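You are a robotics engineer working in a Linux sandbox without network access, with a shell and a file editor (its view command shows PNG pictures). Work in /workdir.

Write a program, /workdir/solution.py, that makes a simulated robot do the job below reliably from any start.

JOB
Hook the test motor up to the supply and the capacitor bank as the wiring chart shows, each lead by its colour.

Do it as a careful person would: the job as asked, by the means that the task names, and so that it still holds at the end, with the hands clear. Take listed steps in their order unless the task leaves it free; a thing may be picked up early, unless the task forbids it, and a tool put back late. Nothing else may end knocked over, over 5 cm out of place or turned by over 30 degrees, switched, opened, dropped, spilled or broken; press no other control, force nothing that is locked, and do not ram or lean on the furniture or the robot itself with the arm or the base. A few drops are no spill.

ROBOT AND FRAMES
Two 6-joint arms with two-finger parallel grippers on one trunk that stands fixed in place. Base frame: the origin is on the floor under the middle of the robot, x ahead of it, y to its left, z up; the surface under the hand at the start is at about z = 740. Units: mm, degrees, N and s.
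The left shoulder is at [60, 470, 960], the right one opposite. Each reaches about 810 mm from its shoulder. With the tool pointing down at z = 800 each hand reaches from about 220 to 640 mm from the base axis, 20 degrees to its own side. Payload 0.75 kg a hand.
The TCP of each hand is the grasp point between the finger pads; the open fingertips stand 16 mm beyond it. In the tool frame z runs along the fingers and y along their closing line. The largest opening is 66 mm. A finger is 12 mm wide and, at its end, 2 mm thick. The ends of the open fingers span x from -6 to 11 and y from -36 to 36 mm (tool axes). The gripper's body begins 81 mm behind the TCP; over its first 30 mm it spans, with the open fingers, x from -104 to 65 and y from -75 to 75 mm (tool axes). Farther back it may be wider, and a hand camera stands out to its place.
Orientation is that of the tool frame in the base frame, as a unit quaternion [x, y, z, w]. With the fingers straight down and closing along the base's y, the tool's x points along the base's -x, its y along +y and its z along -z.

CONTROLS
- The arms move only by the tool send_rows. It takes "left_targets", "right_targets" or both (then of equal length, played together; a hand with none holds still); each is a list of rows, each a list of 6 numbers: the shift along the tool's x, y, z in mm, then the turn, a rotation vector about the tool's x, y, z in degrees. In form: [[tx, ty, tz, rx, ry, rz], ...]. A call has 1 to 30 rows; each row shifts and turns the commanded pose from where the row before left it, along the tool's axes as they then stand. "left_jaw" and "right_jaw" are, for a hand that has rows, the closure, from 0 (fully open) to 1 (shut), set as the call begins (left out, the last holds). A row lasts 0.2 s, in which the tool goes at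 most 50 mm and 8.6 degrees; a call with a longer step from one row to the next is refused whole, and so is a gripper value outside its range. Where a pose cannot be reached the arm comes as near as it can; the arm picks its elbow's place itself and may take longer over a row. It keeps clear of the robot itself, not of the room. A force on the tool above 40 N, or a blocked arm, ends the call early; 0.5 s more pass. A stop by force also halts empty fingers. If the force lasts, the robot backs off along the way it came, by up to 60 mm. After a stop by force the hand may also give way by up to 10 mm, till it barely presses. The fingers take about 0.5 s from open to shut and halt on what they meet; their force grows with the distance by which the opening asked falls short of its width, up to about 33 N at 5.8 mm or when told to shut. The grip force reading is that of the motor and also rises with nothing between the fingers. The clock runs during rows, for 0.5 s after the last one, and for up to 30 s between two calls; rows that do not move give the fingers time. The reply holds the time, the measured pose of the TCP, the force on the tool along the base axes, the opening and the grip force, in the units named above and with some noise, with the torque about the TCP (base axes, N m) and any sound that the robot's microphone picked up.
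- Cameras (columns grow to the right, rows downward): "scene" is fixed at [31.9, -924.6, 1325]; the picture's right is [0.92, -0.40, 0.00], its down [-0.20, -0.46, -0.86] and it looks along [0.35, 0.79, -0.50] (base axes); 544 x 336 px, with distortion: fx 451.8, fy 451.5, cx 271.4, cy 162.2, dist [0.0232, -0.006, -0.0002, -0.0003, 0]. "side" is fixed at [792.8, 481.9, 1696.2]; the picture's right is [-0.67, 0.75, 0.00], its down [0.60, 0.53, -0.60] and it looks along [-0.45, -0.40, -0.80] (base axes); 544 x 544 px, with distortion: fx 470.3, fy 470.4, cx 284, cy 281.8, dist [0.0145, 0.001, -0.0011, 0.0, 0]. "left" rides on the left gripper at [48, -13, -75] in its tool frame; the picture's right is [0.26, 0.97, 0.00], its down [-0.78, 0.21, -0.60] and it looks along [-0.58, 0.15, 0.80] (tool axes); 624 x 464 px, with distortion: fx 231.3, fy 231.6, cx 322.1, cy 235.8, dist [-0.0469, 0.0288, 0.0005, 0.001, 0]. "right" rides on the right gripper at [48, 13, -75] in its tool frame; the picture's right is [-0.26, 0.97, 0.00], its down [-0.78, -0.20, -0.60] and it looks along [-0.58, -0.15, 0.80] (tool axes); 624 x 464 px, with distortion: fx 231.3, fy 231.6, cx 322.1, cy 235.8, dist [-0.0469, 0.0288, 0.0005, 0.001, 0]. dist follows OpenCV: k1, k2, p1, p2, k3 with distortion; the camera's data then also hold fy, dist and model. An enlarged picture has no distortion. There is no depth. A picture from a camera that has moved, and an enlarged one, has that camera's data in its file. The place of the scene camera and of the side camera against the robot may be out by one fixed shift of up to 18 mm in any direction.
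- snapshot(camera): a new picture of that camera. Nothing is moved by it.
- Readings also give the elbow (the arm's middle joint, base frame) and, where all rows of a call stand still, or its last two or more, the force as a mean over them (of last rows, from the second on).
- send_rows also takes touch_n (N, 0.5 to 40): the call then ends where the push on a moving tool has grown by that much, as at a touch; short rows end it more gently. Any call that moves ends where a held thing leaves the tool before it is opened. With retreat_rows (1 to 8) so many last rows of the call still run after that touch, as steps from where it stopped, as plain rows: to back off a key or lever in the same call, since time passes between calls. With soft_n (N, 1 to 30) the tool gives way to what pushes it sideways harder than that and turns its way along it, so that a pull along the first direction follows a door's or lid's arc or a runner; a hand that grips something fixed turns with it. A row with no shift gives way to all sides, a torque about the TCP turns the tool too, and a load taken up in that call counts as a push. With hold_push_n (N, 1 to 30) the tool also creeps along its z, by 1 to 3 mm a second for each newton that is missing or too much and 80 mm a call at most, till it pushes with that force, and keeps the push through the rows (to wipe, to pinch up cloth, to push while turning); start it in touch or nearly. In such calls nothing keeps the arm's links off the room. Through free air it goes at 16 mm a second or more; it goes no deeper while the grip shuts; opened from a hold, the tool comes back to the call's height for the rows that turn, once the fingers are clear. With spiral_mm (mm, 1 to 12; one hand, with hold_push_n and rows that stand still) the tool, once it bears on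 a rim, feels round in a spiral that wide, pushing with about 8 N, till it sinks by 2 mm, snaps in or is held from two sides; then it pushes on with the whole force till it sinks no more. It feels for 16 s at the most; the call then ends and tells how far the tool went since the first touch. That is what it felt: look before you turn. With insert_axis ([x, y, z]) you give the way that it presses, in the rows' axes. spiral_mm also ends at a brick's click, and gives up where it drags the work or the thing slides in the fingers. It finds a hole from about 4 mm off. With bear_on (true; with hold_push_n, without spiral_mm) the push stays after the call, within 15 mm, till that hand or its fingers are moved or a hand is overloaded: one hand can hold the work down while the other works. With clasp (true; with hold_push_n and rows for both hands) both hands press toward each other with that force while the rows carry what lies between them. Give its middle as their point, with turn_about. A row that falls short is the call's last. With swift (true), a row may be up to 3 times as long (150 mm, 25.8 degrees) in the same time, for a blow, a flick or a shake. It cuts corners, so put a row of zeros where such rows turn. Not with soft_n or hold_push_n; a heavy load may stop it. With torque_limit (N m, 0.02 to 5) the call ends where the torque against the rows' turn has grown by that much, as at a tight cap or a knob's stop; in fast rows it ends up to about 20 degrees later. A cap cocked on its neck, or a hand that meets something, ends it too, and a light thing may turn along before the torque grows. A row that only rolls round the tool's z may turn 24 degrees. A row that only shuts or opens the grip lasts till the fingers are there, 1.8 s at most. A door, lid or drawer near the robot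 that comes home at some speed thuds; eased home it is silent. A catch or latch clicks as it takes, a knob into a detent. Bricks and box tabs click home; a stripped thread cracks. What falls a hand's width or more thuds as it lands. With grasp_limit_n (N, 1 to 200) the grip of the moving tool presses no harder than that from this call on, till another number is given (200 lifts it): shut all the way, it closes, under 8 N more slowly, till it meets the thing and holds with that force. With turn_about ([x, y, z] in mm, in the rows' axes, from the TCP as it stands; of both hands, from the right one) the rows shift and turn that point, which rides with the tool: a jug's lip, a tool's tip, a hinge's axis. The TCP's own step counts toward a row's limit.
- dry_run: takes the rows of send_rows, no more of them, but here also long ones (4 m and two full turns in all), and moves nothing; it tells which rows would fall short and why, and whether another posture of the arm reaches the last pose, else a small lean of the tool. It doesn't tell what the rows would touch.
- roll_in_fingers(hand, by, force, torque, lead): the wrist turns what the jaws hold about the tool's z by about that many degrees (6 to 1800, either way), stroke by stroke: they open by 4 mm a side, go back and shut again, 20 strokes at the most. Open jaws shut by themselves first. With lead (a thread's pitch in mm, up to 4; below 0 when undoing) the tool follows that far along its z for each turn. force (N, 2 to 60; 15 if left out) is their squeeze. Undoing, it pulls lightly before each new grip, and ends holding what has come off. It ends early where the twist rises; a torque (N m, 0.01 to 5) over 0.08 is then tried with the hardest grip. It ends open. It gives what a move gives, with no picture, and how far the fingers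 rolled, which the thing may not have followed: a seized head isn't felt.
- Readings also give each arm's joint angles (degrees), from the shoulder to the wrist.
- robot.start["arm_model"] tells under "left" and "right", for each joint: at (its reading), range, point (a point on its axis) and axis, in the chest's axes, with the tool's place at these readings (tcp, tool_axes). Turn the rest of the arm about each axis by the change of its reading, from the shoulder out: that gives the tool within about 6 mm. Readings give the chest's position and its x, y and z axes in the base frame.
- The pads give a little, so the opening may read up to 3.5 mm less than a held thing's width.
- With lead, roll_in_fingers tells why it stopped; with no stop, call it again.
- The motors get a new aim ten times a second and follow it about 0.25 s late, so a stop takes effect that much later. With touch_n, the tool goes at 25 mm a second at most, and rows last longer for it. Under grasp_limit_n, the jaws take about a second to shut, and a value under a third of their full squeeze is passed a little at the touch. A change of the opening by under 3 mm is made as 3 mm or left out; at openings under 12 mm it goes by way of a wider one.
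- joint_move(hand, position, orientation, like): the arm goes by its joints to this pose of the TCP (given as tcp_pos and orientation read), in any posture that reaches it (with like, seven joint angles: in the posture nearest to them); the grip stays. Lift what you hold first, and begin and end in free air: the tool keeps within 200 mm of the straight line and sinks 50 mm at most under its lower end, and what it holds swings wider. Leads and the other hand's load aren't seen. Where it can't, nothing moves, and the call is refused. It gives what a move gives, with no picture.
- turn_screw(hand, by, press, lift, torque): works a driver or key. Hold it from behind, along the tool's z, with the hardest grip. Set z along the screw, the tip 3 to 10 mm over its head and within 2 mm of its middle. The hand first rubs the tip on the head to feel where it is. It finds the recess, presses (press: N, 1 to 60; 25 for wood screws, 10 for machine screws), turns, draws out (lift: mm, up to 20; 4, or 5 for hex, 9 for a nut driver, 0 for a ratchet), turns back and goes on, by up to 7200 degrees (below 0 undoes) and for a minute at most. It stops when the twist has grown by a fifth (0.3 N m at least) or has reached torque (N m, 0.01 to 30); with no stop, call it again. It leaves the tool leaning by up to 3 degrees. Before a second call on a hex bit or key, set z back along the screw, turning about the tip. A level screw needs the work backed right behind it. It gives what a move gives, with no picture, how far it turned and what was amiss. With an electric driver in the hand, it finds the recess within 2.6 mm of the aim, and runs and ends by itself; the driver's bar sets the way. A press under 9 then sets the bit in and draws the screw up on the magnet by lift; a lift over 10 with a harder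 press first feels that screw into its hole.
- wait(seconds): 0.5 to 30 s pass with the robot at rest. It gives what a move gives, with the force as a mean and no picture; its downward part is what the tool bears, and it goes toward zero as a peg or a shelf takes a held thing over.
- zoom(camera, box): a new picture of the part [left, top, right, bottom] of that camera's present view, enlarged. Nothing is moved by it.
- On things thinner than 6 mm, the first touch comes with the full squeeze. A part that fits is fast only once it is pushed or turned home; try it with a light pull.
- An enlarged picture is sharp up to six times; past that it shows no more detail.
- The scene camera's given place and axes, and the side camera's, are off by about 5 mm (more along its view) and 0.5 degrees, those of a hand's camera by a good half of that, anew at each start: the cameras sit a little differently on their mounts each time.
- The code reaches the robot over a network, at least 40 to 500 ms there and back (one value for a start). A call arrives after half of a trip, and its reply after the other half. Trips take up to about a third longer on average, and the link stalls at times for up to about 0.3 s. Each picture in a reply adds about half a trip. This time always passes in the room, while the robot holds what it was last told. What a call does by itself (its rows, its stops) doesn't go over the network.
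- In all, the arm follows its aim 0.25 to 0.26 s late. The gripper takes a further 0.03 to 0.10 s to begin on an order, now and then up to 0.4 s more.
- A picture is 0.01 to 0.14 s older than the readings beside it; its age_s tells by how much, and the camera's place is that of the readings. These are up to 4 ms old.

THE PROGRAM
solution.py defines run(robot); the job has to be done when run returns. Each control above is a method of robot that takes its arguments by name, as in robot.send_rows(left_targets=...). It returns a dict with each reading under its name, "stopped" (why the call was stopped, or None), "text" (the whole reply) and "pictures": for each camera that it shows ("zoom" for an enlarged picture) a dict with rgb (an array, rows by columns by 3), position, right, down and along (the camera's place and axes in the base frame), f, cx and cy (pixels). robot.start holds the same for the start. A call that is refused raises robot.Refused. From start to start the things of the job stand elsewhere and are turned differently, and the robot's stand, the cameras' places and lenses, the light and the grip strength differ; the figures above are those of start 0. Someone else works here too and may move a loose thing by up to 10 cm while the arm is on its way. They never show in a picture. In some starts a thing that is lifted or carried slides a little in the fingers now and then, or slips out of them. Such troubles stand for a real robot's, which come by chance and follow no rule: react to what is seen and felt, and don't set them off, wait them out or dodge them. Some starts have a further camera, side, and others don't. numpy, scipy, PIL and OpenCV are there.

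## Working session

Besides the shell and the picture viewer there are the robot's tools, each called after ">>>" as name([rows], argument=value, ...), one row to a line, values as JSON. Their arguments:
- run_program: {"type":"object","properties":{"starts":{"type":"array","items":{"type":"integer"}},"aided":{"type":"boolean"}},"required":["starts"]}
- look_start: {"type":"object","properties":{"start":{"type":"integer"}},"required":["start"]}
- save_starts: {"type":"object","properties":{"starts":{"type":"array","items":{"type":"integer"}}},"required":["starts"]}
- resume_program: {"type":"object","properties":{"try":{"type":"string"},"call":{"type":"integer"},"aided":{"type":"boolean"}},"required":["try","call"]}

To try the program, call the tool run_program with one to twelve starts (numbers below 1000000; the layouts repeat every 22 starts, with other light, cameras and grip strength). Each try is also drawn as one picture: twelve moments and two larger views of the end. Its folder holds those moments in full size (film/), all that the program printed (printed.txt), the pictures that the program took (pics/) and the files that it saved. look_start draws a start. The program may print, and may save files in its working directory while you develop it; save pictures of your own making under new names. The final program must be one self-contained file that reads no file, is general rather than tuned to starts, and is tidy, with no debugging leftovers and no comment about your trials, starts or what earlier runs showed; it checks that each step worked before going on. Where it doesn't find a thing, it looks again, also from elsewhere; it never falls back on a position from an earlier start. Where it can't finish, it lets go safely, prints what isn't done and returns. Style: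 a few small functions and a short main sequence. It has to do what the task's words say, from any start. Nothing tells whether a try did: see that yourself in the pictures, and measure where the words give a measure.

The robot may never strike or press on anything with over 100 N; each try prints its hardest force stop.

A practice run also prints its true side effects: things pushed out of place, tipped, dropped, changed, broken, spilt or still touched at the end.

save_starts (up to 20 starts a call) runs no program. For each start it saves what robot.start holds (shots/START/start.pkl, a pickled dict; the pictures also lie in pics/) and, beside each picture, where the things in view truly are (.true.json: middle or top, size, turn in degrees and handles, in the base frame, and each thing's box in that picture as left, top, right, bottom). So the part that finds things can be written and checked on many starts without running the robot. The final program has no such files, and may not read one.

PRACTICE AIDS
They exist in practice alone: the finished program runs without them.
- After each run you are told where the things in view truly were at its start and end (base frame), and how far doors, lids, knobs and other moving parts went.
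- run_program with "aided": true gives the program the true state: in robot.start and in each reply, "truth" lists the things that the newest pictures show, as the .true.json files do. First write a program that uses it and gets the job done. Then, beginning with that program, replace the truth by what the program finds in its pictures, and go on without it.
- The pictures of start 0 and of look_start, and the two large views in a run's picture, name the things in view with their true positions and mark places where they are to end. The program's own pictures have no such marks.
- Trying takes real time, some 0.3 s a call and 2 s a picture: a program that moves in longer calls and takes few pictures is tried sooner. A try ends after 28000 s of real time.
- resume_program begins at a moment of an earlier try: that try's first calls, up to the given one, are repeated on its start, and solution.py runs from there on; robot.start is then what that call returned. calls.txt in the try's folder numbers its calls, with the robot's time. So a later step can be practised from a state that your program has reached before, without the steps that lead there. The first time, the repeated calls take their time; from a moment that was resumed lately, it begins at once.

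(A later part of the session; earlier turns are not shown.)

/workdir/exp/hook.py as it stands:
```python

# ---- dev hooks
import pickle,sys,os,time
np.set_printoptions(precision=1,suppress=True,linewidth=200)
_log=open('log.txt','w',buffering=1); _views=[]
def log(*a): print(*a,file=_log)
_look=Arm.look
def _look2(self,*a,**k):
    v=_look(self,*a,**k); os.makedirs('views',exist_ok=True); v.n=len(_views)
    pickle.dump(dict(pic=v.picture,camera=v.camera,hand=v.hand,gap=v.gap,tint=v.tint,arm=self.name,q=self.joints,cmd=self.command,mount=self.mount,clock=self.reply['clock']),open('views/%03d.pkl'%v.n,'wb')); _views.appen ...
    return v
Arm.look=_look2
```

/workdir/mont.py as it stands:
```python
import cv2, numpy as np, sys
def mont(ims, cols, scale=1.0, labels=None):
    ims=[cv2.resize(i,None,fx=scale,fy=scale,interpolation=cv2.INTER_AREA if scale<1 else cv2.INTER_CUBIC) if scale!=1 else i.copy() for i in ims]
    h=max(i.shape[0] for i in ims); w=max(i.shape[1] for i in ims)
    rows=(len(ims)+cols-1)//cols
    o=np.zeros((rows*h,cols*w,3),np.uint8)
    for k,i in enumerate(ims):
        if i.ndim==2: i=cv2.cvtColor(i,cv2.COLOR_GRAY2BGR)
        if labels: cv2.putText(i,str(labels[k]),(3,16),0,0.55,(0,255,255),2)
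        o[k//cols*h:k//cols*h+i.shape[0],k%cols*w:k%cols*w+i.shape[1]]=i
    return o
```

View /workdir/v/a.png

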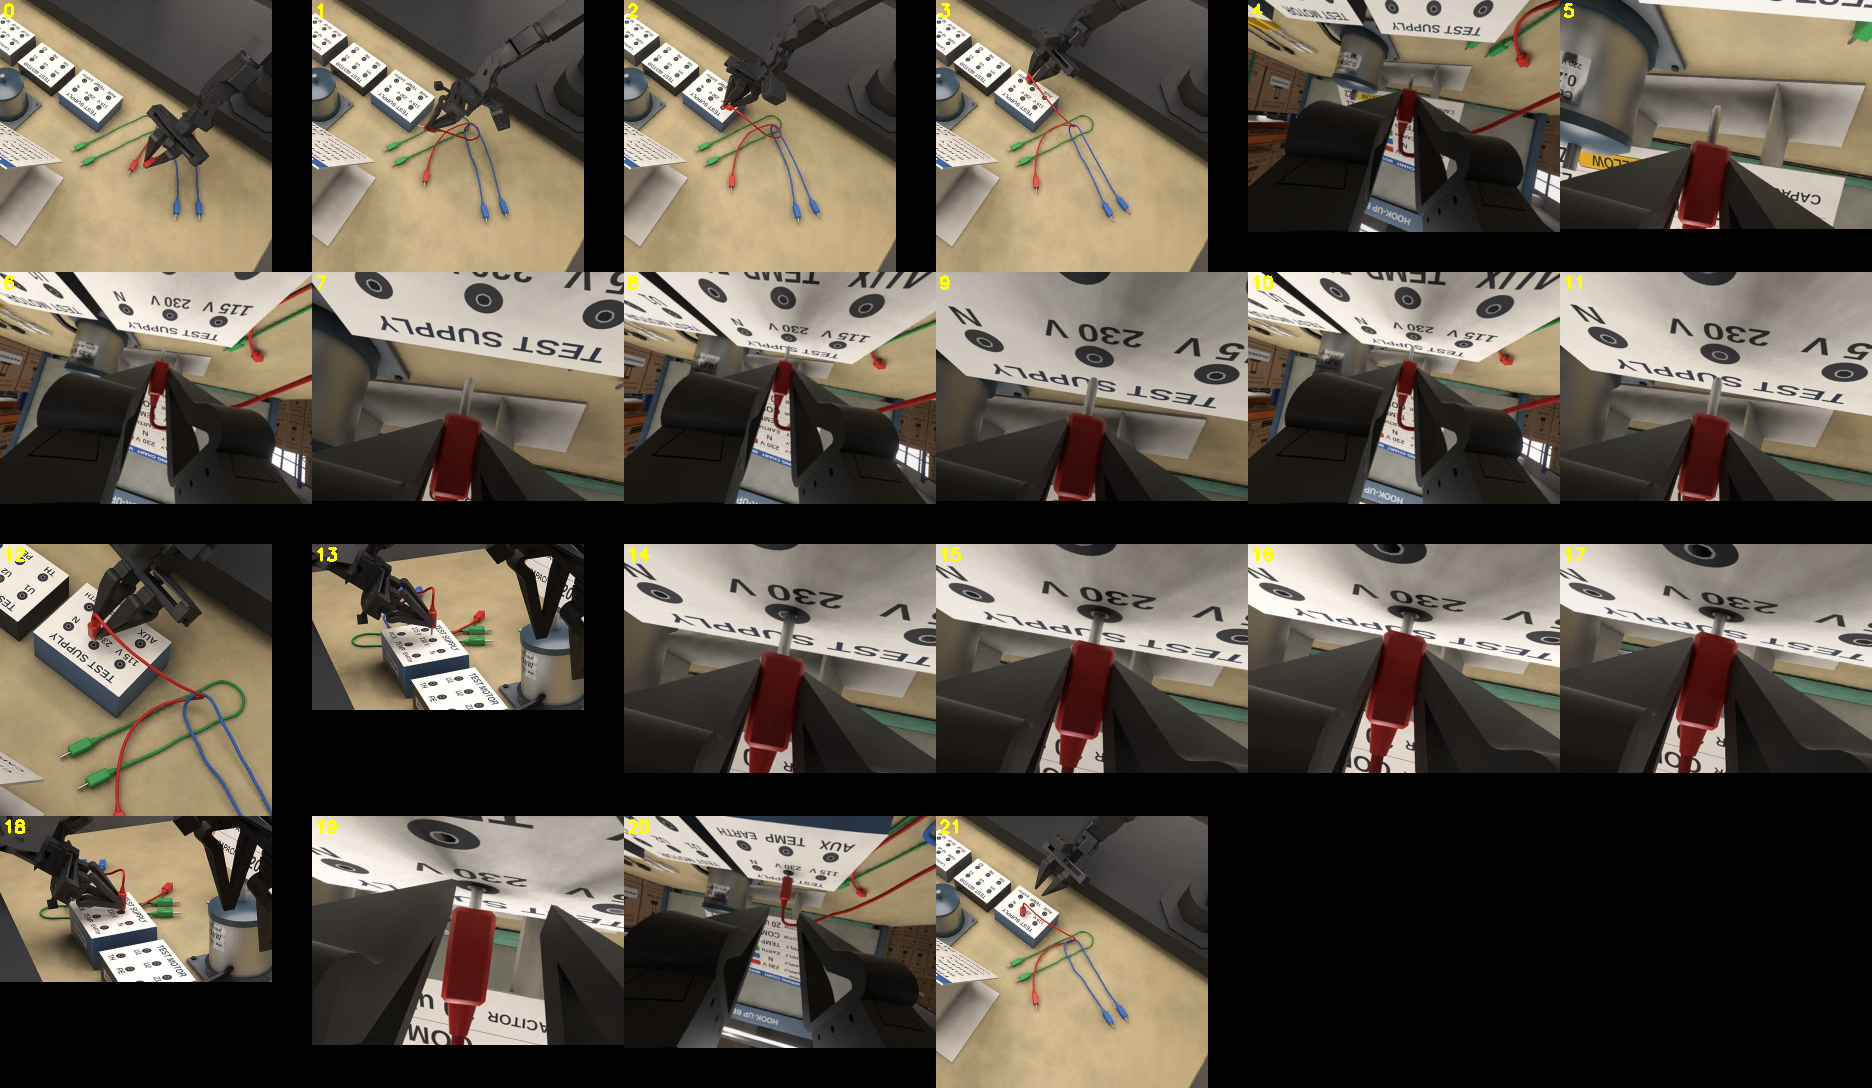

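```bash
cd /workdir; ls -la . src exp runs; cat mk.sh
```

```text
.:
total 140
drwxr-xr-x 10 agent agent  4096 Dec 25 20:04 .
drwxr-xr-x 22 root  root   4096 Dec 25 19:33 ..
drwxr-xr-x  2 agent agent  4096 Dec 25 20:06 __pycache__
-rw-r--r--  1 agent agent   893 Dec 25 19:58 col.py
-rw-r--r--  1 agent agent  1009 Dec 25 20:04 dev.py
drwxr-xr-x  2 agent agent  4096 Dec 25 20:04 exp
-rw-r--r--  1 agent agent  1184 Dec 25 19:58 fing.py
-rw-r--r--  1 agent agent  3013 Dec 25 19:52 geo.py
-rw-r--r--  1 agent agent  1613 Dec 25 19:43 lay.py
-rwxr-xr-x  1 agent agent   110 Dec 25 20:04 mk.sh
-rw-r--r--  1 agent agent   617 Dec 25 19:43 mont.py
-rw-r--r--  1 agent agent 23974 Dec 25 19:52 obs.pkl
-rw-r--r--  1 agent agent  1052 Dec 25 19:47 ortho.py
drwxr-xr-x  2 agent agent  4096 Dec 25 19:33 pics
drwxr-xr-x 16 agent agent  4096 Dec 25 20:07 runs
drwxr-xr-x 30 agent agent  4096 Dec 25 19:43 shots
-rw-r--r--  1 agent agent 26737 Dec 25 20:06 solution.py
drwxr-xr-x  2 agent agent  4096 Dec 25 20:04 src
drwxr-xr-x  3 agent agent  4096 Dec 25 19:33 start0
-rw-r--r--  1 agent agent   975 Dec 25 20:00 t1.py
-rw-r--r--  1 agent agent  1365 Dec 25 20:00 t2.py
-rw-r--r--  1 agent agent  1170 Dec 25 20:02 t3.py
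drwxr-xr-x  2 agent agent  4096 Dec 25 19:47 v

exp:
total 20
drwxr-xr-x  2 agent agent 4096 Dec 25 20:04 .
drwxr-xr-x 10 agent agent 4096 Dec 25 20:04 ..
-rw-r--r--  1 agent agent 2885 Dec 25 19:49 base.py
-rw-r--r--  1 agent agent 3273 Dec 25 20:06 e1.py
-rw-r--r--  1 agent agent  558 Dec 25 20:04 hook.py

runs:
total 64
drwxr-xr-x 16 agent agent 4096 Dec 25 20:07 .
drwxr-xr-x 10 agent agent 4096 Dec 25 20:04 ..
drwxr-xr-x  4 agent agent 4096 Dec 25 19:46 003_start0
drwxr-xr-x  4 agent agent 4096 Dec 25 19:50 004_start0
drwxr-xr-x  4 agent agent 4096 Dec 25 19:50 004_start1
drwxr-xr-x  4 agent agent 4096 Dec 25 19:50 004_start2
drwxr-xr-x  4 agent agent 4096 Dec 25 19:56 005_start0
drwxr-xr-x  4 agent agent 4096 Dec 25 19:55 005_start11
drwxr-xr-x  4 agent agent 4096 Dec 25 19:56 005_start16
drwxr-xr-x  4 agent agent 4096 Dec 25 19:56 005_start19
drwxr-xr-x  4 agent agent 4096 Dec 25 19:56 005_start20
drwxr-xr-x  4 agent agent 4096 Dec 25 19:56 005_start4
drwxr-xr-x  4 agent agent 4096 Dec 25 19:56 005_start5
drwxr-xr-x  4 agent agent 4096 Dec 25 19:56 005_start7
drwxr-xr-x  5 agent agent 4096 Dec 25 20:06 006_start0
drwxr-xr-x  5 agent agent 4096 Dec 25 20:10 007_start0

src:
total 36
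drwxr-xr-x  2 agent agent 4096 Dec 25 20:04 .
drwxr-xr-x 10 agent agent 4096 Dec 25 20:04 ..
-rw-r--r--  1 agent agent 2173 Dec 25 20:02 a_geom.py
-rw-r--r--  1 agent agent 7818 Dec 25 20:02 b_view.py
-rw-r--r--  1 agent agent 3334 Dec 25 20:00 c_find.py
-rw-r--r--  1 agent agent 2118 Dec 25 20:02 d_panel.py
-rw-r--r--  1 agent agent 7463 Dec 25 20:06 e_arm.py
#!/bin/bash
cd /workdir; cat src/[a-y]_*.py exp/hook.py "$@" > solution.py; python3 -m py_compile solution.py
```

```bash
cd /workdir; cat src/a_geom.py src/b_view.py src/c_find.py src/d_panel.py
```

```text
import cv2
import numpy as np
from scipy import ndimage
from scipy.optimize import least_squares
from scipy.spatial.transform import Rotation

UP = np.array([0.0, 0.0, 1.0])
TABLE_Z = 740.0


def frame(rotation=np.eye(3), position=(0, 0, 0)):
    pose = np.eye(4)
    pose[:3, :3], pose[:3, 3] = rotation, position
    return pose


def shift(*vector):
    return frame(position=np.ravel(vector))


def turn(axis, degrees):
    c, s = np.cos(np.radians(degrees)), np.sin(np.radians(degrees))
    i, j = {"x": (1, 2), "y": (2, 0), "z": (0, 1)}[axis]
    pose = np.eye(4)
    pose[i, i], pose[i, j], pose[j, i], pose[j, j] = c, -s, s, c
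    return pose


def twist(six):
    """The pose for a shift (mm) and a rotation vector (degrees)."""
    return frame(cv2.Rodrigues(np.radians(np.array(six[3:], float)))[0], six[:3])


def untwist(pose):
    return np.r_[pose[:3, 3], Rotation.from_matrix(pose[:3, :3]).as_rotvec(degrees=True)]


def place(pose, points):
    return np.asarray(points) @ pose[:3, :3].T + pose[:3, 3]


inv, norm = np.linalg.inv, np.linalg.norm


def block(xs, ys, zs):
    return np.array([(x, y, z) for x in xs for y in ys for z in zs], float)


def ring(radius, z, corners=16):
    a = np.linspace(0, 2 * np.pi, corners, endpoint=False)
    return np.c_[radius * np.cos(a), radius * np.sin(a), np.full(corners, z)]


# A plug's frame lies in the middle of its body, with z along the pin.
BODY = np.vstack([block((-6.5, 6.5), (-5.2, 5.2), (-12.7, 12.7)), block((-5.2, 5.2), (-6.5, 6.5), (-12.7, 12.7)),
                  block((-5.2, 5.2), (-5.2, 5.2), (-14, 14))])
PIN = np.vstack([ring(2, 14), ring(2, 26), ring(1, 28)])
BOOT = np.vstack([ring(4.4, -14), ring(2.6, -24)])
PLUG = [BODY, PIN, BOOT]


def fingers(gap):
    """The two fingers as convex pieces in the tool frame."""
    tip = np.array([(5.5, 0, 16.5), (-5.5, 0, 16.5), (5.5, 1.5, 16.5), (-5.5, 1.5, 16.5),
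                    (5.5, 0, -20), (-13, 0, -20), (5.5, 17, -20), (-13, 17, -20)])
    root = np.vstack([tip[4:], block((8, -22), (0, 33), (-45, -70)), block((6, -15), (30,), (-30,))])
    return [(part + (0, gap / 2, 0)) * (1, side, 1) for side in (1, -1) for part in (tip, root)]


class View:
    """A picture with its camera's pose, as the arm's readings have it."""

    def __init__(self, picture, camera=None, hand=None, gap=None, tint=None):
        self.picture, self.hand, self.gap, self.tint, self.maps = picture, hand, gap, tint, {}
        self.camera = camera_pose(picture) if camera is None else camera
        self.size = np.array(picture["rgb"].shape[1::-1])
        logs = np.log(cv2.GaussianBlur(picture["rgb"].astype(np.float32), (0, 0), 0.8) + 6)
        self.tones = logs @ np.float32([[1, -0.5, 1 / 3], [-1, -0.5, 1 / 3], [0, 1, 1 / 3]])
        self.hidden = np.zeros(logs.shape[:2], np.float32)
        if hand is not None:
            self.hidden = self.cover([place(hand, part) for part in fingers(gap)])

    def project(self, points):
        local = (points - self.camera[:3, 3]) @ self.camera[:3, :3]
        depth = np.maximum(local[..., 2], 1)
        x, y = local[..., 0] / depth, local[..., 1] / depth
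        p = self.picture
        if "dist" in p:
            k1, k2, p1, p2, _ = p["dist"]
            r = np.minimum(x * x + y * y, 4)
            gain = 1 + k1 * r + k2 * r * r
            x, y = x * gain + 2 * p1 * x * y + p2 * (r + 2 * x * x), y * gain + p1 * (r + 2 * y * y) + 2 * p2 * x * y
        return np.stack([p["f"] * x + p["cx"], p.get("fy", p["f"]) * y + p["cy"]], -1)

    def cover(self, parts):
        """The pixels that these convex pieces cover."""
        mask = np.zeros(self.size[::-1], np.float32)
        for part in parts:
            corners = self.project(part).clip(-2e4, 2e4).astype(np.int32)
            cv2.fillConvexPoly(mask, cv2.convexHull(corners), 1)
        return mask

    def likeness(self, colour):
        if colour not in self.maps:
            self.maps[colour] = colour_map(self, colour, self.tint)
        return self.maps[colour]

    def pixels_per_mm(self, point):
        return self.picture["f"] / max((point - self.camera[:3, 3]) @ self.camera[:3, 2], 1)


def camera_pose(picture):
    axes = np.c_[picture["right"], picture["down"], picture["along"]]
    return frame(Rotation.from_matrix(axes).as_matrix(), picture["position"])


def sample(image, pixels, outside=0):
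    return cv2.remap(image, np.float32(pixels), None, cv2.INTER_LINEAR, borderValue=(outside,) * 3)


def outline(view, parts, pose, spacing):
    """Points on the visible silhouette of convex pieces, their outward normals in the picture, and their pieces."""
    hulls = [view.project(place(pose, part)).astype(np.float32) for part in parts]
    order = [cv2.convexHull(hull, returnPoints=False)[:, 0] for hull in hulls]
    points, normals, pieces = [], [], []
    for k, (part, hull, ring_order) in enumerate(zip(parts, hulls, order)):
        corners, flat = part[np.r_[ring_order, ring_order[0]]], hull[np.r_[ring_order, ring_order[0]]]
        steps = np.diff(flat, axis=0)
        run = np.r_[0, np.cumsum(norm(steps, axis=1))]
        if run[-1] < 4:
            continue
        at = np.linspace(0, run[-1], int(np.clip(run[-1] / spacing, 8, 120)), endpoint=False) + 0.01
        edge = np.searchsorted(run, at) - 1
        share = ((at - run[edge]) / (run[edge + 1] - run[edge]))[:, None]
        pixels = flat[edge] + share * steps[edge]
        free = np.ones(len(at), bool)
        for j, other in enumerate(hulls):
            if j != k and np.all(other.min(0) < flat.max(0) + 2) and np.all(other.max(0) > flat.min(0) - 2):
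                free &= [cv2.pointPolygonTest(other[order[j]], (float(u), float(v)), True) < -1.5 for u, v in pixels]
        points.append((corners[edge] + share * (corners[edge + 1] - corners[edge]))[free])
        normals.append((steps[edge][:, ::-1] * (1, -1) / norm(steps[edge], axis=1)[:, None])[free])
        pieces.append(np.full(free.sum(), k))
    if not points:
        return np.zeros((0, 3)), np.zeros((0, 2)), np.zeros(0, int)
    return np.vstack(points), np.vstack(normals), np.concatenate(pieces)


def find_edges(view, points, normals, pieces, reach, strength):
    """For each outline point the best edge within reach (pixels) along its normal; NaN where there is none."""
    offsets = np.arange(-np.ceil(reach) - 3, np.ceil(reach) + 3.1, 0.5)
    pixels = view.project(points)
    lines = pixels[:, None] + offsets[:, None] * normals[:, None]
    score = strength(view, lines, pieces)
    usable = ndimage.maximum_filter1d(sample(view.hidden, lines, 1), 11, axis=1) < 0.1
    peak = (score >= ndimage.maximum_filter1d(score, 5, axis=1)) & usable & (np.abs(offsets) <= reach)
    best = np.argmax(score * peak * (1 - 0.4 * (offsets / reach) ** 2), axis=1).clip(1, len(offsets) - 2)
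    before, top, after = (score[np.arange(len(best)), best + k] for k in (-1, 0, 1))
    offset = offsets[best] + 0.25 * (after - before) / np.maximum(2 * top - before - after, 1e-6)
    found = peak[np.arange(len(best)), best] & (top > 1)
    return np.where(found, (pixels * normals).sum(1) + offset, np.nan), usable[:, len(offsets) // 2]


def fit_shape(views, parts, guess, spread, strength, reaches, start=None):
    """Moves a shape onto the edges in the views.

    The pose may leave the guess by about spread (mm and degrees, in the shape's axes); reaches are the search
    widths of the rounds in mm. Gives the pose, and for each piece the share of its visible outline on an edge.
    """
    spread = np.array(spread, float)
    x = np.zeros(6) if start is None else untwist(inv(guess) @ start) / spread
    for reach in reaches:
        pose, seen = guess @ twist(x * spread), []
        for view in views:
            scale = np.median([view.pixels_per_mm(place(pose, part).mean(0)) for part in parts])
            points, normals, pieces = outline(view, parts, pose, max(scale, 2))
            if len(points):
                width = max(reach * scale, 2)
                goal, visible = find_edges(view, place(pose, points), normals, pieces, width, strength)
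                seen.append((view, points[visible], normals[visible], goal[visible], pieces[visible], width))
        if not seen:
            return pose, np.zeros(len(parts))

        def misses(x):
            pose = guess @ twist(x * spread)
            return np.concatenate([((view.project(place(pose, points)) * normals).sum(1) - goal) / width
                                   for view, points, normals, goal, _, width in seen])

        for _ in range(5):
            miss = misses(x)
            good = np.isfinite(miss)
            slope = np.array([misses(x + 0.01 * e) - miss for e in np.eye(6)]).T[good] / 0.01
            weighted = slope.T * 3 / (1 + (miss[good] / 0.4) ** 2)
            x = x - np.linalg.solve(weighted @ slope + np.eye(6), weighted @ miss[good] + x)
    hit, pieces = np.abs(misses(x)) < 0.6, np.concatenate([s[4] for s in seen])
    shares = np.bincount(pieces, hit, len(parts)) / np.maximum(np.bincount(pieces, minlength=len(parts)), 8)
    return guess @ twist(x * spread), shares


def dark_edge(view, lines, pieces=None):
    """Edge strength for things that are darker than what surrounds them."""
    bright = np.exp(sample(view.tones, lines)[..., 2])
    return ndimage.gaussian_filter1d(bright, 1.5, axis=1, order=1) / (bright.max(1, keepdims=True) * 0.01)


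def plug_edge(colour):
    """Edge strength for a plug: its colour ends at the rim of body and boot, and the pin's rim is dark."""
    def strength(view, lines, pieces):
        change = norm(ndimage.gaussian_filter1d(sample(view.tones, lines), 1.5, axis=1, order=1) * (1, 1, 0.25), axis=2)
        likeness = ndimage.uniform_filter1d(sample(view.likeness(colour), lines), 5, axis=1)
        ends = np.roll(likeness, 5, axis=1) * (1 - np.roll(likeness, -5, axis=1))
        return np.where(pieces[:, None] == 1, dark_edge(view, lines), np.minimum(change, 0.05 + change / 4) * (0.1 + ends) / 0.006)
    return strength


def ramp(value, low, high):
    return np.clip((value - low) / (high - low), 0, 1)


def colour_map(view, colour, table):
    """How much each pixel looks like a lead of this colour, judged against the bench top's tint."""
    red, blue = view.tones[..., 0] - table[0], view.tones[..., 1] - table[1]
    bench = (np.abs(red) < 0.06) & (np.abs(blue) < 0.1)
    bright = view.tones[..., 2] - np.median(view.tones[..., 2][bench] if bench.mean() > 0.03 else view.tones[..., 2])
    grey = ramp(blue, 0.08, 0.2) * ramp(blue, 0.6, 0.45) * ramp(np.abs(red + 0.08), 0.25, 0.15)
    return np.float32({
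        "red": ramp(red, 0.2, 0.4),
        "blue": ramp(blue, 0.45, 0.65) * ramp(red, -0.12, -0.22) * ramp(bright, -1.1, -0.8),
        "green": ramp(red, -0.22, -0.4) * ramp(blue, 0.5, 0.35),
        "yellow": ramp(blue, -0.12, -0.3) * ramp(red, 0.35, 0.25),
        "white": grey * ramp(bright, -0.25, -0.05),
        "black": ramp(blue, 0.02, 0.15) * ramp(blue, 0.6, 0.45) * ramp(np.abs(red), 0.35, 0.25) * ramp(bright, -0.25, -0.45),
    }[colour]) * (1 - view.hidden)


def top_view(view, image, low, high, z, scale, outside=0):
    """The image as seen from straight above on the plane at z, and that plane's points."""
    x, y = np.meshgrid(np.arange(low[0], high[0], 1 / scale), np.arange(low[1], high[1], 1 / scale), indexing="ij")
    points = np.stack([x, y, np.full_like(x, z)], -1)
    return sample(image, view.project(points), outside), points


def lying(position, heading):
    """The pose of a plug that lies flat, its pin toward the heading and its x up."""
    return shift(position) @ turn("z", heading) @ turn("y", 90) @ turn("z", 180)


PLUG_SPOTS = [(block((-9, -4.5, 0, 4.5, 9), (-4, 0, 4), (0,)), 1.0), (block((-16, -19, -22), (0,), (0,)), 0.4),
              (block((-8, 0, 8), (-12, 12), (0,)), -0.5), (block((19, 23), (-5, 5), (0,)), -0.4),
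              (block((-21,), (-8, 8), (0,)), -0.2), (block((20, 24, 34), (0,), (0,)), -0.3)]


def spot_plugs(view, likeness, low, high, z):
    """Poses of plug-shaped patches that lie flat at height z, with their scores, the best first."""
    flat, points = top_view(view, likeness, low, high, z, 1)
    thick = cv2.blur(flat, (9, 9))
    labels, count = ndimage.label(thick > 0.62)
    flat, found = cv2.GaussianBlur(flat, (0, 0), 1), []
    headings = np.arange(0, 360, 6)
    turns = np.array([turn("z", heading)[:2, :2] for heading in headings])
    for k, box in enumerate(ndimage.find_objects(labels), 1):
        cells = np.argwhere(labels[box] == k) + (box[0].start, box[1].start)
        if not 12 < len(cells) < 2500:
            continue
        cells = cells[np.all(cells % 2 == 0, axis=1)]
        if not len(cells):
            continue
        score = 0
        for spots, weight in PLUG_SPOTS:
            at = cells[:, None, None] + spots[:, :2] @ turns.transpose(0, 2, 1)
            score = score + weight * ndimage.map_coordinates(flat, np.moveaxis(at, -1, 0), order=1).mean(-1)
        while score.max() > 0.6:
            i, j = np.unravel_index(score.argmax(), score.shape)
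            found.append((score[i, j], lying(points[tuple(cells[i])], headings[j])))
            local = (cells - cells[i]) @ turns[j]
            score[(np.abs(local[:, 0]) < 26) & (np.abs(local[:, 1]) < 12)] = 0
    return sorted(found, key=lambda item: -item[0])


# The panel's frame lies in the motor's middle rear socket, with the base frame's axes.
BOXES = {"supply": (165, 8, "115 V,230 V,N,AUX,TEMP,EARTH"), "motor": (0, 0, "U1,U2,Z1,TH,PE,Z2"),
         "capacitor": (-165, 8, "COM,12 uF,16 uF,20 uF,25 uF,30 uF")}
SOCKETS = {label: np.array([-40.0 * (k // 3), y + 42 * (1 - k % 3), z])
           for y, z, labels in BOXES.values() for k, label in enumerate(labels.split(","))}
SOCKET_RINGS = [ring(7.5, 0, 24) + at for at in SOCKETS.values()]
PANEL_Z = 790.0


def search_panel(view, guess, spread, rounds=7, count=3000):
    """The pose near the guess at which the most sockets fall on dark rings in white; and how many do."""
    bright = np.exp(view.tones[..., 2])
    white = np.percentile(bright[view.hidden < 0.5], 97)
    dark = np.float32(1 - ramp(bright / white, 0.35, 0.7))
    centres = np.array(list(SOCKETS.values()))
    inner, outer = ring(4.8, 0, 6), np.array([(11, 0, 0), (8, 8, 0), (8, -8, 0), (0, 11, 0), (0, -11, 0), (0, 20, 0), (0, -20, 0)])
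    spots = (centres[:, None] + np.vstack([inner, outer])).reshape(-1, 3)
    pivot = view.camera[:3, 3] * 0.3 + place(guess, centres).mean(0) * 0 + 0.7 * view.hand[:3, 3]
    spots, spread = place(guess, spots) - pivot, np.array(spread, float)
    random = np.random.default_rng(0)
    x = random.normal(size=(4 * count, 6))
    for k in range(rounds):
        turns = Rotation.from_rotvec(x[:, 3:] * spread[3:], degrees=True).as_matrix()
        pixels = view.project(spots @ turns.transpose(0, 2, 1) + (x[:, :3] * spread[:3] + pivot)[:, None])
        shade = sample(dark, pixels, 1).reshape(len(x), len(centres), -1)
        rings = np.clip(shade[..., :len(inner)].mean(-1) - shade[..., len(inner):].mean(-1), 0, 1) ** 2
        score = rings.sum(1) - 0.04 * (x ** 2).sum(1)
        best = np.argsort(-score)[:max(count // 20 >> k, 10)]
        top, matches = x[best[0]], rings[best[0]]
        x = x[random.choice(best, count)] + random.normal(size=(count, 6)) * 0.5 * 0.6 ** k * random.random((count, 1))
        x[0] = top
    return shift(pivot) @ twist(top * spread) @ shift(-pivot) @ guess, matches
```

```bash
cd /workdir; cat src/e_arm.py exp/hook.py exp/e1.py dev.py
```

```text
SLACK = np.array([0.12, 0.7, 0.35, 0.0, 0.2, 0.0])
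SAG = np.array([0.0, 1.0, 0.4, 0.0, 0.2, 0.0])
HAND_DOWN = turn("y", 180)


class Arm:
    """One arm: its kinematics, its moves with the joints' sag and friction taken out, and its camera."""

    def __init__(self, robot, name):
        self.robot, self.name, self.side = robot, name, 1 if name == "left" else -1
        model = robot.start["arm_model"][name]
        shoulder, elbow, wrist = (np.array(model["point"][k]) for k in (1, 3, 5))
        self.shoulder = shoulder + np.round(robot.start["chest position"])
        self.upper, self.fore, self.reach = norm(elbow - shoulder), norm(wrist - elbow), norm(model["tcp"] - wrist)
        self.crook = np.degrees(np.arccos((elbow - shoulder)[2] / self.upper)) * np.sign(
            (elbow - shoulder)[:2] @ (wrist - shoulder)[:2]) - model["at"][1]
        self.low, self.high = np.delete(np.array(model["range"]), 2, 0).T
        self.read(robot.start)
        self.mount = inv(self.pose) @ camera_pose(robot.start["pictures"][name])
        self.command, self.sag, self.tint = self.joints.copy(), SAG.copy(), None

    def read(self, reply):
        name = self.name
        self.pose = frame(Rotation.from_quat(reply[name + "_orientation"]).as_matrix(), reply[name + "_tcp_pos"])
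        self.joints = np.delete(np.array(reply[name + "_joint angles"], float), 2)
        self.gap, self.force = reply[name + "_finger_gap"], np.array(reply[name + "_wrist_force"])
        self.reply = reply

    def forward(self, q):
        s = -self.side
        base = shift(self.shoulder) @ turn("z", s * q[0])
        elbow = base @ turn("y", q[1] + self.crook) @ shift(0, 0, self.upper) @ turn("y", q[2] - self.crook)
        wrist = elbow @ shift(0, 0, self.fore) @ turn("z", s * q[3]) @ turn("y", q[4]) @ turn("z", s * q[5])
        return wrist @ shift(0, 0, self.reach)

    def postures(self, pose):
        """Both sets of joint angles for a pose (wrist bent one way or the other); none if it is too far."""
        x, y, z = pose[:3, 3] - pose[:3, 2] * self.reach - self.shoulder
        far, s = norm((x, y, z)), -self.side
        if not 150 < far < self.upper + self.fore - 2:
            return []
        azimuth, slope = np.degrees(np.arctan2(y, x)), np.degrees(np.arctan2(np.hypot(x, y), z))
        lift = np.degrees(np.arccos((self.upper ** 2 + far ** 2 - self.fore ** 2) / (2 * self.upper * far)))
        drop = np.degrees(np.arccos((self.fore ** 2 + far ** 2 - self.upper ** 2) / (2 * self.fore * far)))
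        m = (turn("z", azimuth) @ turn("y", slope + drop))[:3, :3].T @ pose[:3, :3]
        roll, bend, spin = np.degrees([np.arctan2(m[1, 2], m[0, 2]), np.arccos(np.clip(m[2, 2], -1, 1)),
                                       np.arctan2(m[2, 1], -m[2, 0])])
        arm = [s * azimuth, slope - lift - self.crook, lift + drop + self.crook]
        return [(np.r_[arm, s * roll + flip, bend * sign, s * spin + flip] + 180) % 360 - 180
                for flip, sign in ((0, 1), (180, -1))]

    def margin(self, q):
        return np.minimum(q - self.low, self.high - q).min()

    def solve(self, pose, like=None):
        """The joint angles for a pose that lie nearest to like, whether or not in range; None if it is too far."""
        like = self.joints if like is None else like
        options = [like + (q - like + 180) % 360 - 180 for q in self.postures(pose)]
        return min(options, key=lambda q: np.abs(q - like).sum(), default=None)

    def send(self, rows, **options):
        if "jaw" in options:
            options[self.name + "_jaw"] = options.pop("jaw")
        self.read(self.robot.send_rows(**{self.name + "_targets": np.array(rows, float).tolist()}, **options))
        return self.reply["stopped"]

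    def swing(self, q):
        """Goes to these joint angles by the joints."""
        pose = self.forward(q - SAG)
        self.read(self.robot.joint_move(hand=self.name, position=pose[:3, 3].tolist(),
                                        orientation=Rotation.from_matrix(pose[:3, :3]).as_quat().tolist(),
                                        like=np.insert(q, 2, 0).tolist()))
        self.command, self.sag = q - SAG, SAG.copy()

    def follow(self, path):
        """Goes through these joint angles in rows."""
        rows, last = [], self.forward(self.command)
        for start, end in zip([self.command + SAG] + path[:-1], path):
            count = int(np.ceil(np.abs((end - start) * (2, 2, 2, 1, 1, 1)).sum() / 8)) + 1
            for k in range(1, count + 1):
                pose = self.forward(start + (end - start) * k / count - SAG)
                rows.append(untwist(inv(last) @ pose))
                last = pose
        self.command, self.sag = path[-1] - SAG, SAG.copy()
        for k in range(0, len(rows), 30):
            if self.send(rows[k:k + 30]):
                return self.reply["stopped"]

    def drive(self, command, speed, **options):
        """Takes the commanded pose along a straight line to that of the commanded joints."""
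        way = untwist(inv(self.forward(self.command)) @ self.forward(command))
        count = int(np.clip(np.ceil(max(norm(way[:3]) / (0.2 * speed), norm(way[3:]) / 5)), 1, 29))
        rows = [np.r_[twist(np.r_[0, 0, 0, way[3:] * k / count])[:3, :3].T @ way[:3], way[3:]] / count
                for k in range(count)]
        self.command = command
        return self.send(rows + [np.zeros(6)], **options)

    def glide(self, pose, speed=100, **options):
        """Goes straight to a pose, commanding each joint past it by what friction and sag will hold back."""
        before = self.solve(self.pose)
        goal = self.solve(pose, before)
        way = np.sign(goal - before)
        command = np.where(np.abs(goal - before) < 0.04, self.command, goal - self.sag + way * SLACK)
        stopped = self.drive(command, speed, **options)
        after = self.solve(self.pose)
        lag = after - command
        self.sag = np.where(np.abs(after - before) > 0.1, lag + np.sign(after - before) * SLACK,
                            np.clip(self.sag, lag - SLACK, lag + SLACK))
        return stopped

    def settle(self, pose, within=1.0, tries=4, point=(0, 0, 0), speed=100):
        for _ in range(tries):
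            self.glide(pose, speed)
            miss = norm(place(self.pose, point) - place(pose, point))
            if miss < within:
                break
        return miss

    def grip(self, gap):
        self.send(np.zeros((3, 6)), jaw=float(np.clip(1 - gap / 66, 0, 1)))

    def look(self, point=None, width=None):
        """A picture from the hand's camera; with a point, enlarged to so many mm around it."""
        if point is None:
            picture = self.robot.snapshot(camera=self.name)["pictures"][self.name]
        else:
            whole = self.robot.start["pictures"][self.name]
            size = np.array(whole["rgb"].shape[1::-1])
            local = place(inv(self.pose @ self.mount), point)
            half = size * np.clip(whole["f"] * width / max(local[2], 30) / size[1], 1 / 6, 1) / 2
            middle = np.clip(whole["f"] * local[:2] / max(local[2], 30) + (whole["cx"], whole["cy"]), half, size - half)
            box = np.r_[middle - half, middle + half].round().astype(int).tolist()
            picture = self.robot.zoom(camera=self.name, box=box)["pictures"]["zoom"]
        camera = camera_pose(picture)
        return View(picture, camera, camera @ inv(self.mount), self.gap, self.tint)

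# ---- dev hooks
import pickle,sys,os,time
np.set_printoptions(precision=1,suppress=True,linewidth=200)
_log=open('log.txt','w',buffering=1); _views=[]
def log(*a): print(*a,file=_log)
_look=Arm.look
def _look2(self,*a,**k):
    v=_look(self,*a,**k); os.makedirs('views',exist_ok=True); v.n=len(_views)
    pickle.dump(dict(pic=v.picture,camera=v.camera,hand=v.hand,gap=v.gap,tint=v.tint,arm=self.name,q=self.joints,cmd=self.command,mount=self.mount,clock=self.reply['clock']),open('views/%03d.pkl'%v.n,'wb')); _views.append(1)
    return v
Arm.look=_look2
def hand(heading,lean,flip): return turn('z',heading)@turn('y',-lean)@HAND_DOWN@turn('z',180*flip)
def best(a,T):
    return min([q for q in a.postures(T) if a.margin(q)>2],key=lambda q:np.abs(q-a.joints).sum())
def scene(robot,box): robot.zoom(camera='side',box=box)
def run(robot):
    L,R=Arm(robot,'left'),Arm(robot,'right')
    R.glide(shift(300,-450,1050)@HAND_DOWN,200); a=L
    log(a.crook,a.upper,a.fore,a.reach,untwist(inv(a.forward(a.joints))@a.pose))
    T=lying((412,359,746.5),-13)@shift(0,0,-7)
    G=shift(0,0,-1)@turn('y',-55)@shift(1,0,-11.5)   # plug -> tool
    a.grip(30)
    a.swing(best(a,shift(0,0,70)@T@G)); log(a.settle(shift(0,0,70)@T@G),a.joints)
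    for h in (70,30,None):
        v=a.look(T[:3,3],70); v.tint=a.tint=np.median(v.tones.reshape(-1,3),0); c=T[:3,3]
        F=spot_plugs(v,v.likeness('red'),c-50,c+50,c[2]); g=min(F,key=lambda f:norm(f[1][:3,3]-c))[1]
        T,sh=fit_shape([v],PLUG,g,[10,10,10,20,4,4],plug_edge('red'),[3,2,1,.5]); log(untwist(T),sh)
        T=lying(T[:3,3],np.degrees(np.arctan2(T[1,2],T[0,2])))
        if h is None: break
        log('settle',a.settle(shift(0,0,h-15)@T@G),a.joints)
    for h in (5,2,0):
        a.glide(shift(0,0,h)@T@G,40); log(h,a.pose[:3,3]-(T@G)[:3,3],a.force,a.joints-a.command)
    a.glide(T@G,40)
    a.look(T[:3,3],70)
    a.grip(0); log('gap',a.gap,a.reply['left_gripper_force']); a.look(T[:3,3],60)
    a.glide(shift(0,0,100)@T@G,80); log('gap',a.gap)
    held=inv(G); v=a.look(place(a.pose@held,(0,0,8)),55)
    P,sh=fit_shape([v],PLUG,v.hand@held,[3,3,3,2,5,2],plug_edge('red'),[3,2,1,.5]); held=inv(v.hand)@P; log(untwist(G@held),sh)
    a.look(); scene(robot,[200,200,520,520])
    panel=shift(346,-43,790); S=shift(place(panel,SOCKETS['230 V']))@turn('z',-15)@turn('y',180)@turn('z',0)
    log(S@inv(held))
    q1=best(a,shift(0,0,28+70)@S@inv(held)); q0=a.joints.copy(); log(q0,q1)
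    a.glide(shift(0,0,60)@a.pose); q0=a.joints.copy(); log(q0)
    q1=[q for q in a.postures(shift(0,0,28+70)@S@inv(held)) if q[3]*q0[3]>0][0]
    for k in (1,2,3):
        a.follow([q0+(q1-q0)*k/3]); log(q0+(q1-q0)*k/3,a.joints,a.pose[:3,3],a.gap); scene(robot,[200,200,520,520])
    for h in (70,30,10,10):
        log('settle',a.settle(shift(0,0,28+h)@S@inv(held),point=place(held,(0,0,28))),a.joints)
        v=a.look(); g,m=search_panel(v,panel,[6,6,6,2.5,2.5,2.5]); panel,sh=fit_shape([v],SOCKET_RINGS,g,[10,10,10,4,4,4],dark_edge,[2.5,1.5,.7]); log(untwist(panel),sh)
        S=panel@shift(SOCKETS['230 V'])@turn('z',-15)@turn('y',180)
        a.look(place(a.pose@held,(0,0,25)),80)
    scene(robot,[250,260,400,410]); robot.zoom(camera='scene',box=[170,70,290,170])
    for h in (5,2,0,-2,-4,-6,-9,-12,-15,-20,-25,-30):
        T=shift(0,0,28+h)@S@inv(held)
        if h>=0: a.glide(T,30)
        else: a.drive(a.solve(T)-a.sag+np.sign(a.solve(shift(0,0,-5)@T)-a.solve(T))*SLACK,30)
        log(h,place(inv(S)@a.pose@held,(0,0,28)),untwist(inv(S)@a.pose@held)[3:],a.force,a.joints-a.command,a.reply['text'].split('clock')[0])
        if h in(0,-6,-15,-30): a.look(S[:3,3]+UP*15,70)
    robot.zoom(camera='scene',box=[170,70,290,170])
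    a.drive(a.solve(a.pose)-SAG,30); a.grip(26); a.look(S[:3,3]+UP*15,70)
    a.glide(a.pose@shift(0,0,-50)); a.look(); scene(robot,[200,200,520,520])
import glob,pickle,json,time,sys
exec(''.join(open(f).read() for f in sorted(glob.glob('/workdir/src/[a-y]_*.py'))))
from mont import mont
np.set_printoptions(precision=2,suppress=True,linewidth=200)
def draw(view,parts,pose,im=None,col=(255,0,255)):
    im=view.picture['rgb'][...,::-1].copy() if im is None else im
    for part in parts:
        h=cv2.convexHull((view.project(place(pose,part))*16).clip(-1e6,1e6).astype(np.int32)); cv2.polylines(im,[h],True,col,1,cv2.LINE_AA,4)
    return im
def crop(view,im,point,mm=40,out=260):
    u=view.project(np.array(point)); s=out/(2*mm*view.pixels_per_mm(np.array(point)))
    return cv2.warpAffine(im,np.array([[s,0,out/2-s*u[0]],[0,s,out/2-s*u[1]]]),(out,out))
def loadv(run,n):
    d=pickle.load(open(f'/workdir/runs/{run}/views/{n:03d}.pkl','rb')); v=View(d['pic'],d['camera'],d['hand'],d['gap'],d['tint']); v.d=d; return v
def rpics(run,pat='*'): return [cv2.imread(f) for f in sorted(glob.glob(f'/workdir/runs/{run}/pics/{pat}.png')) if '/000_' not in f]
```

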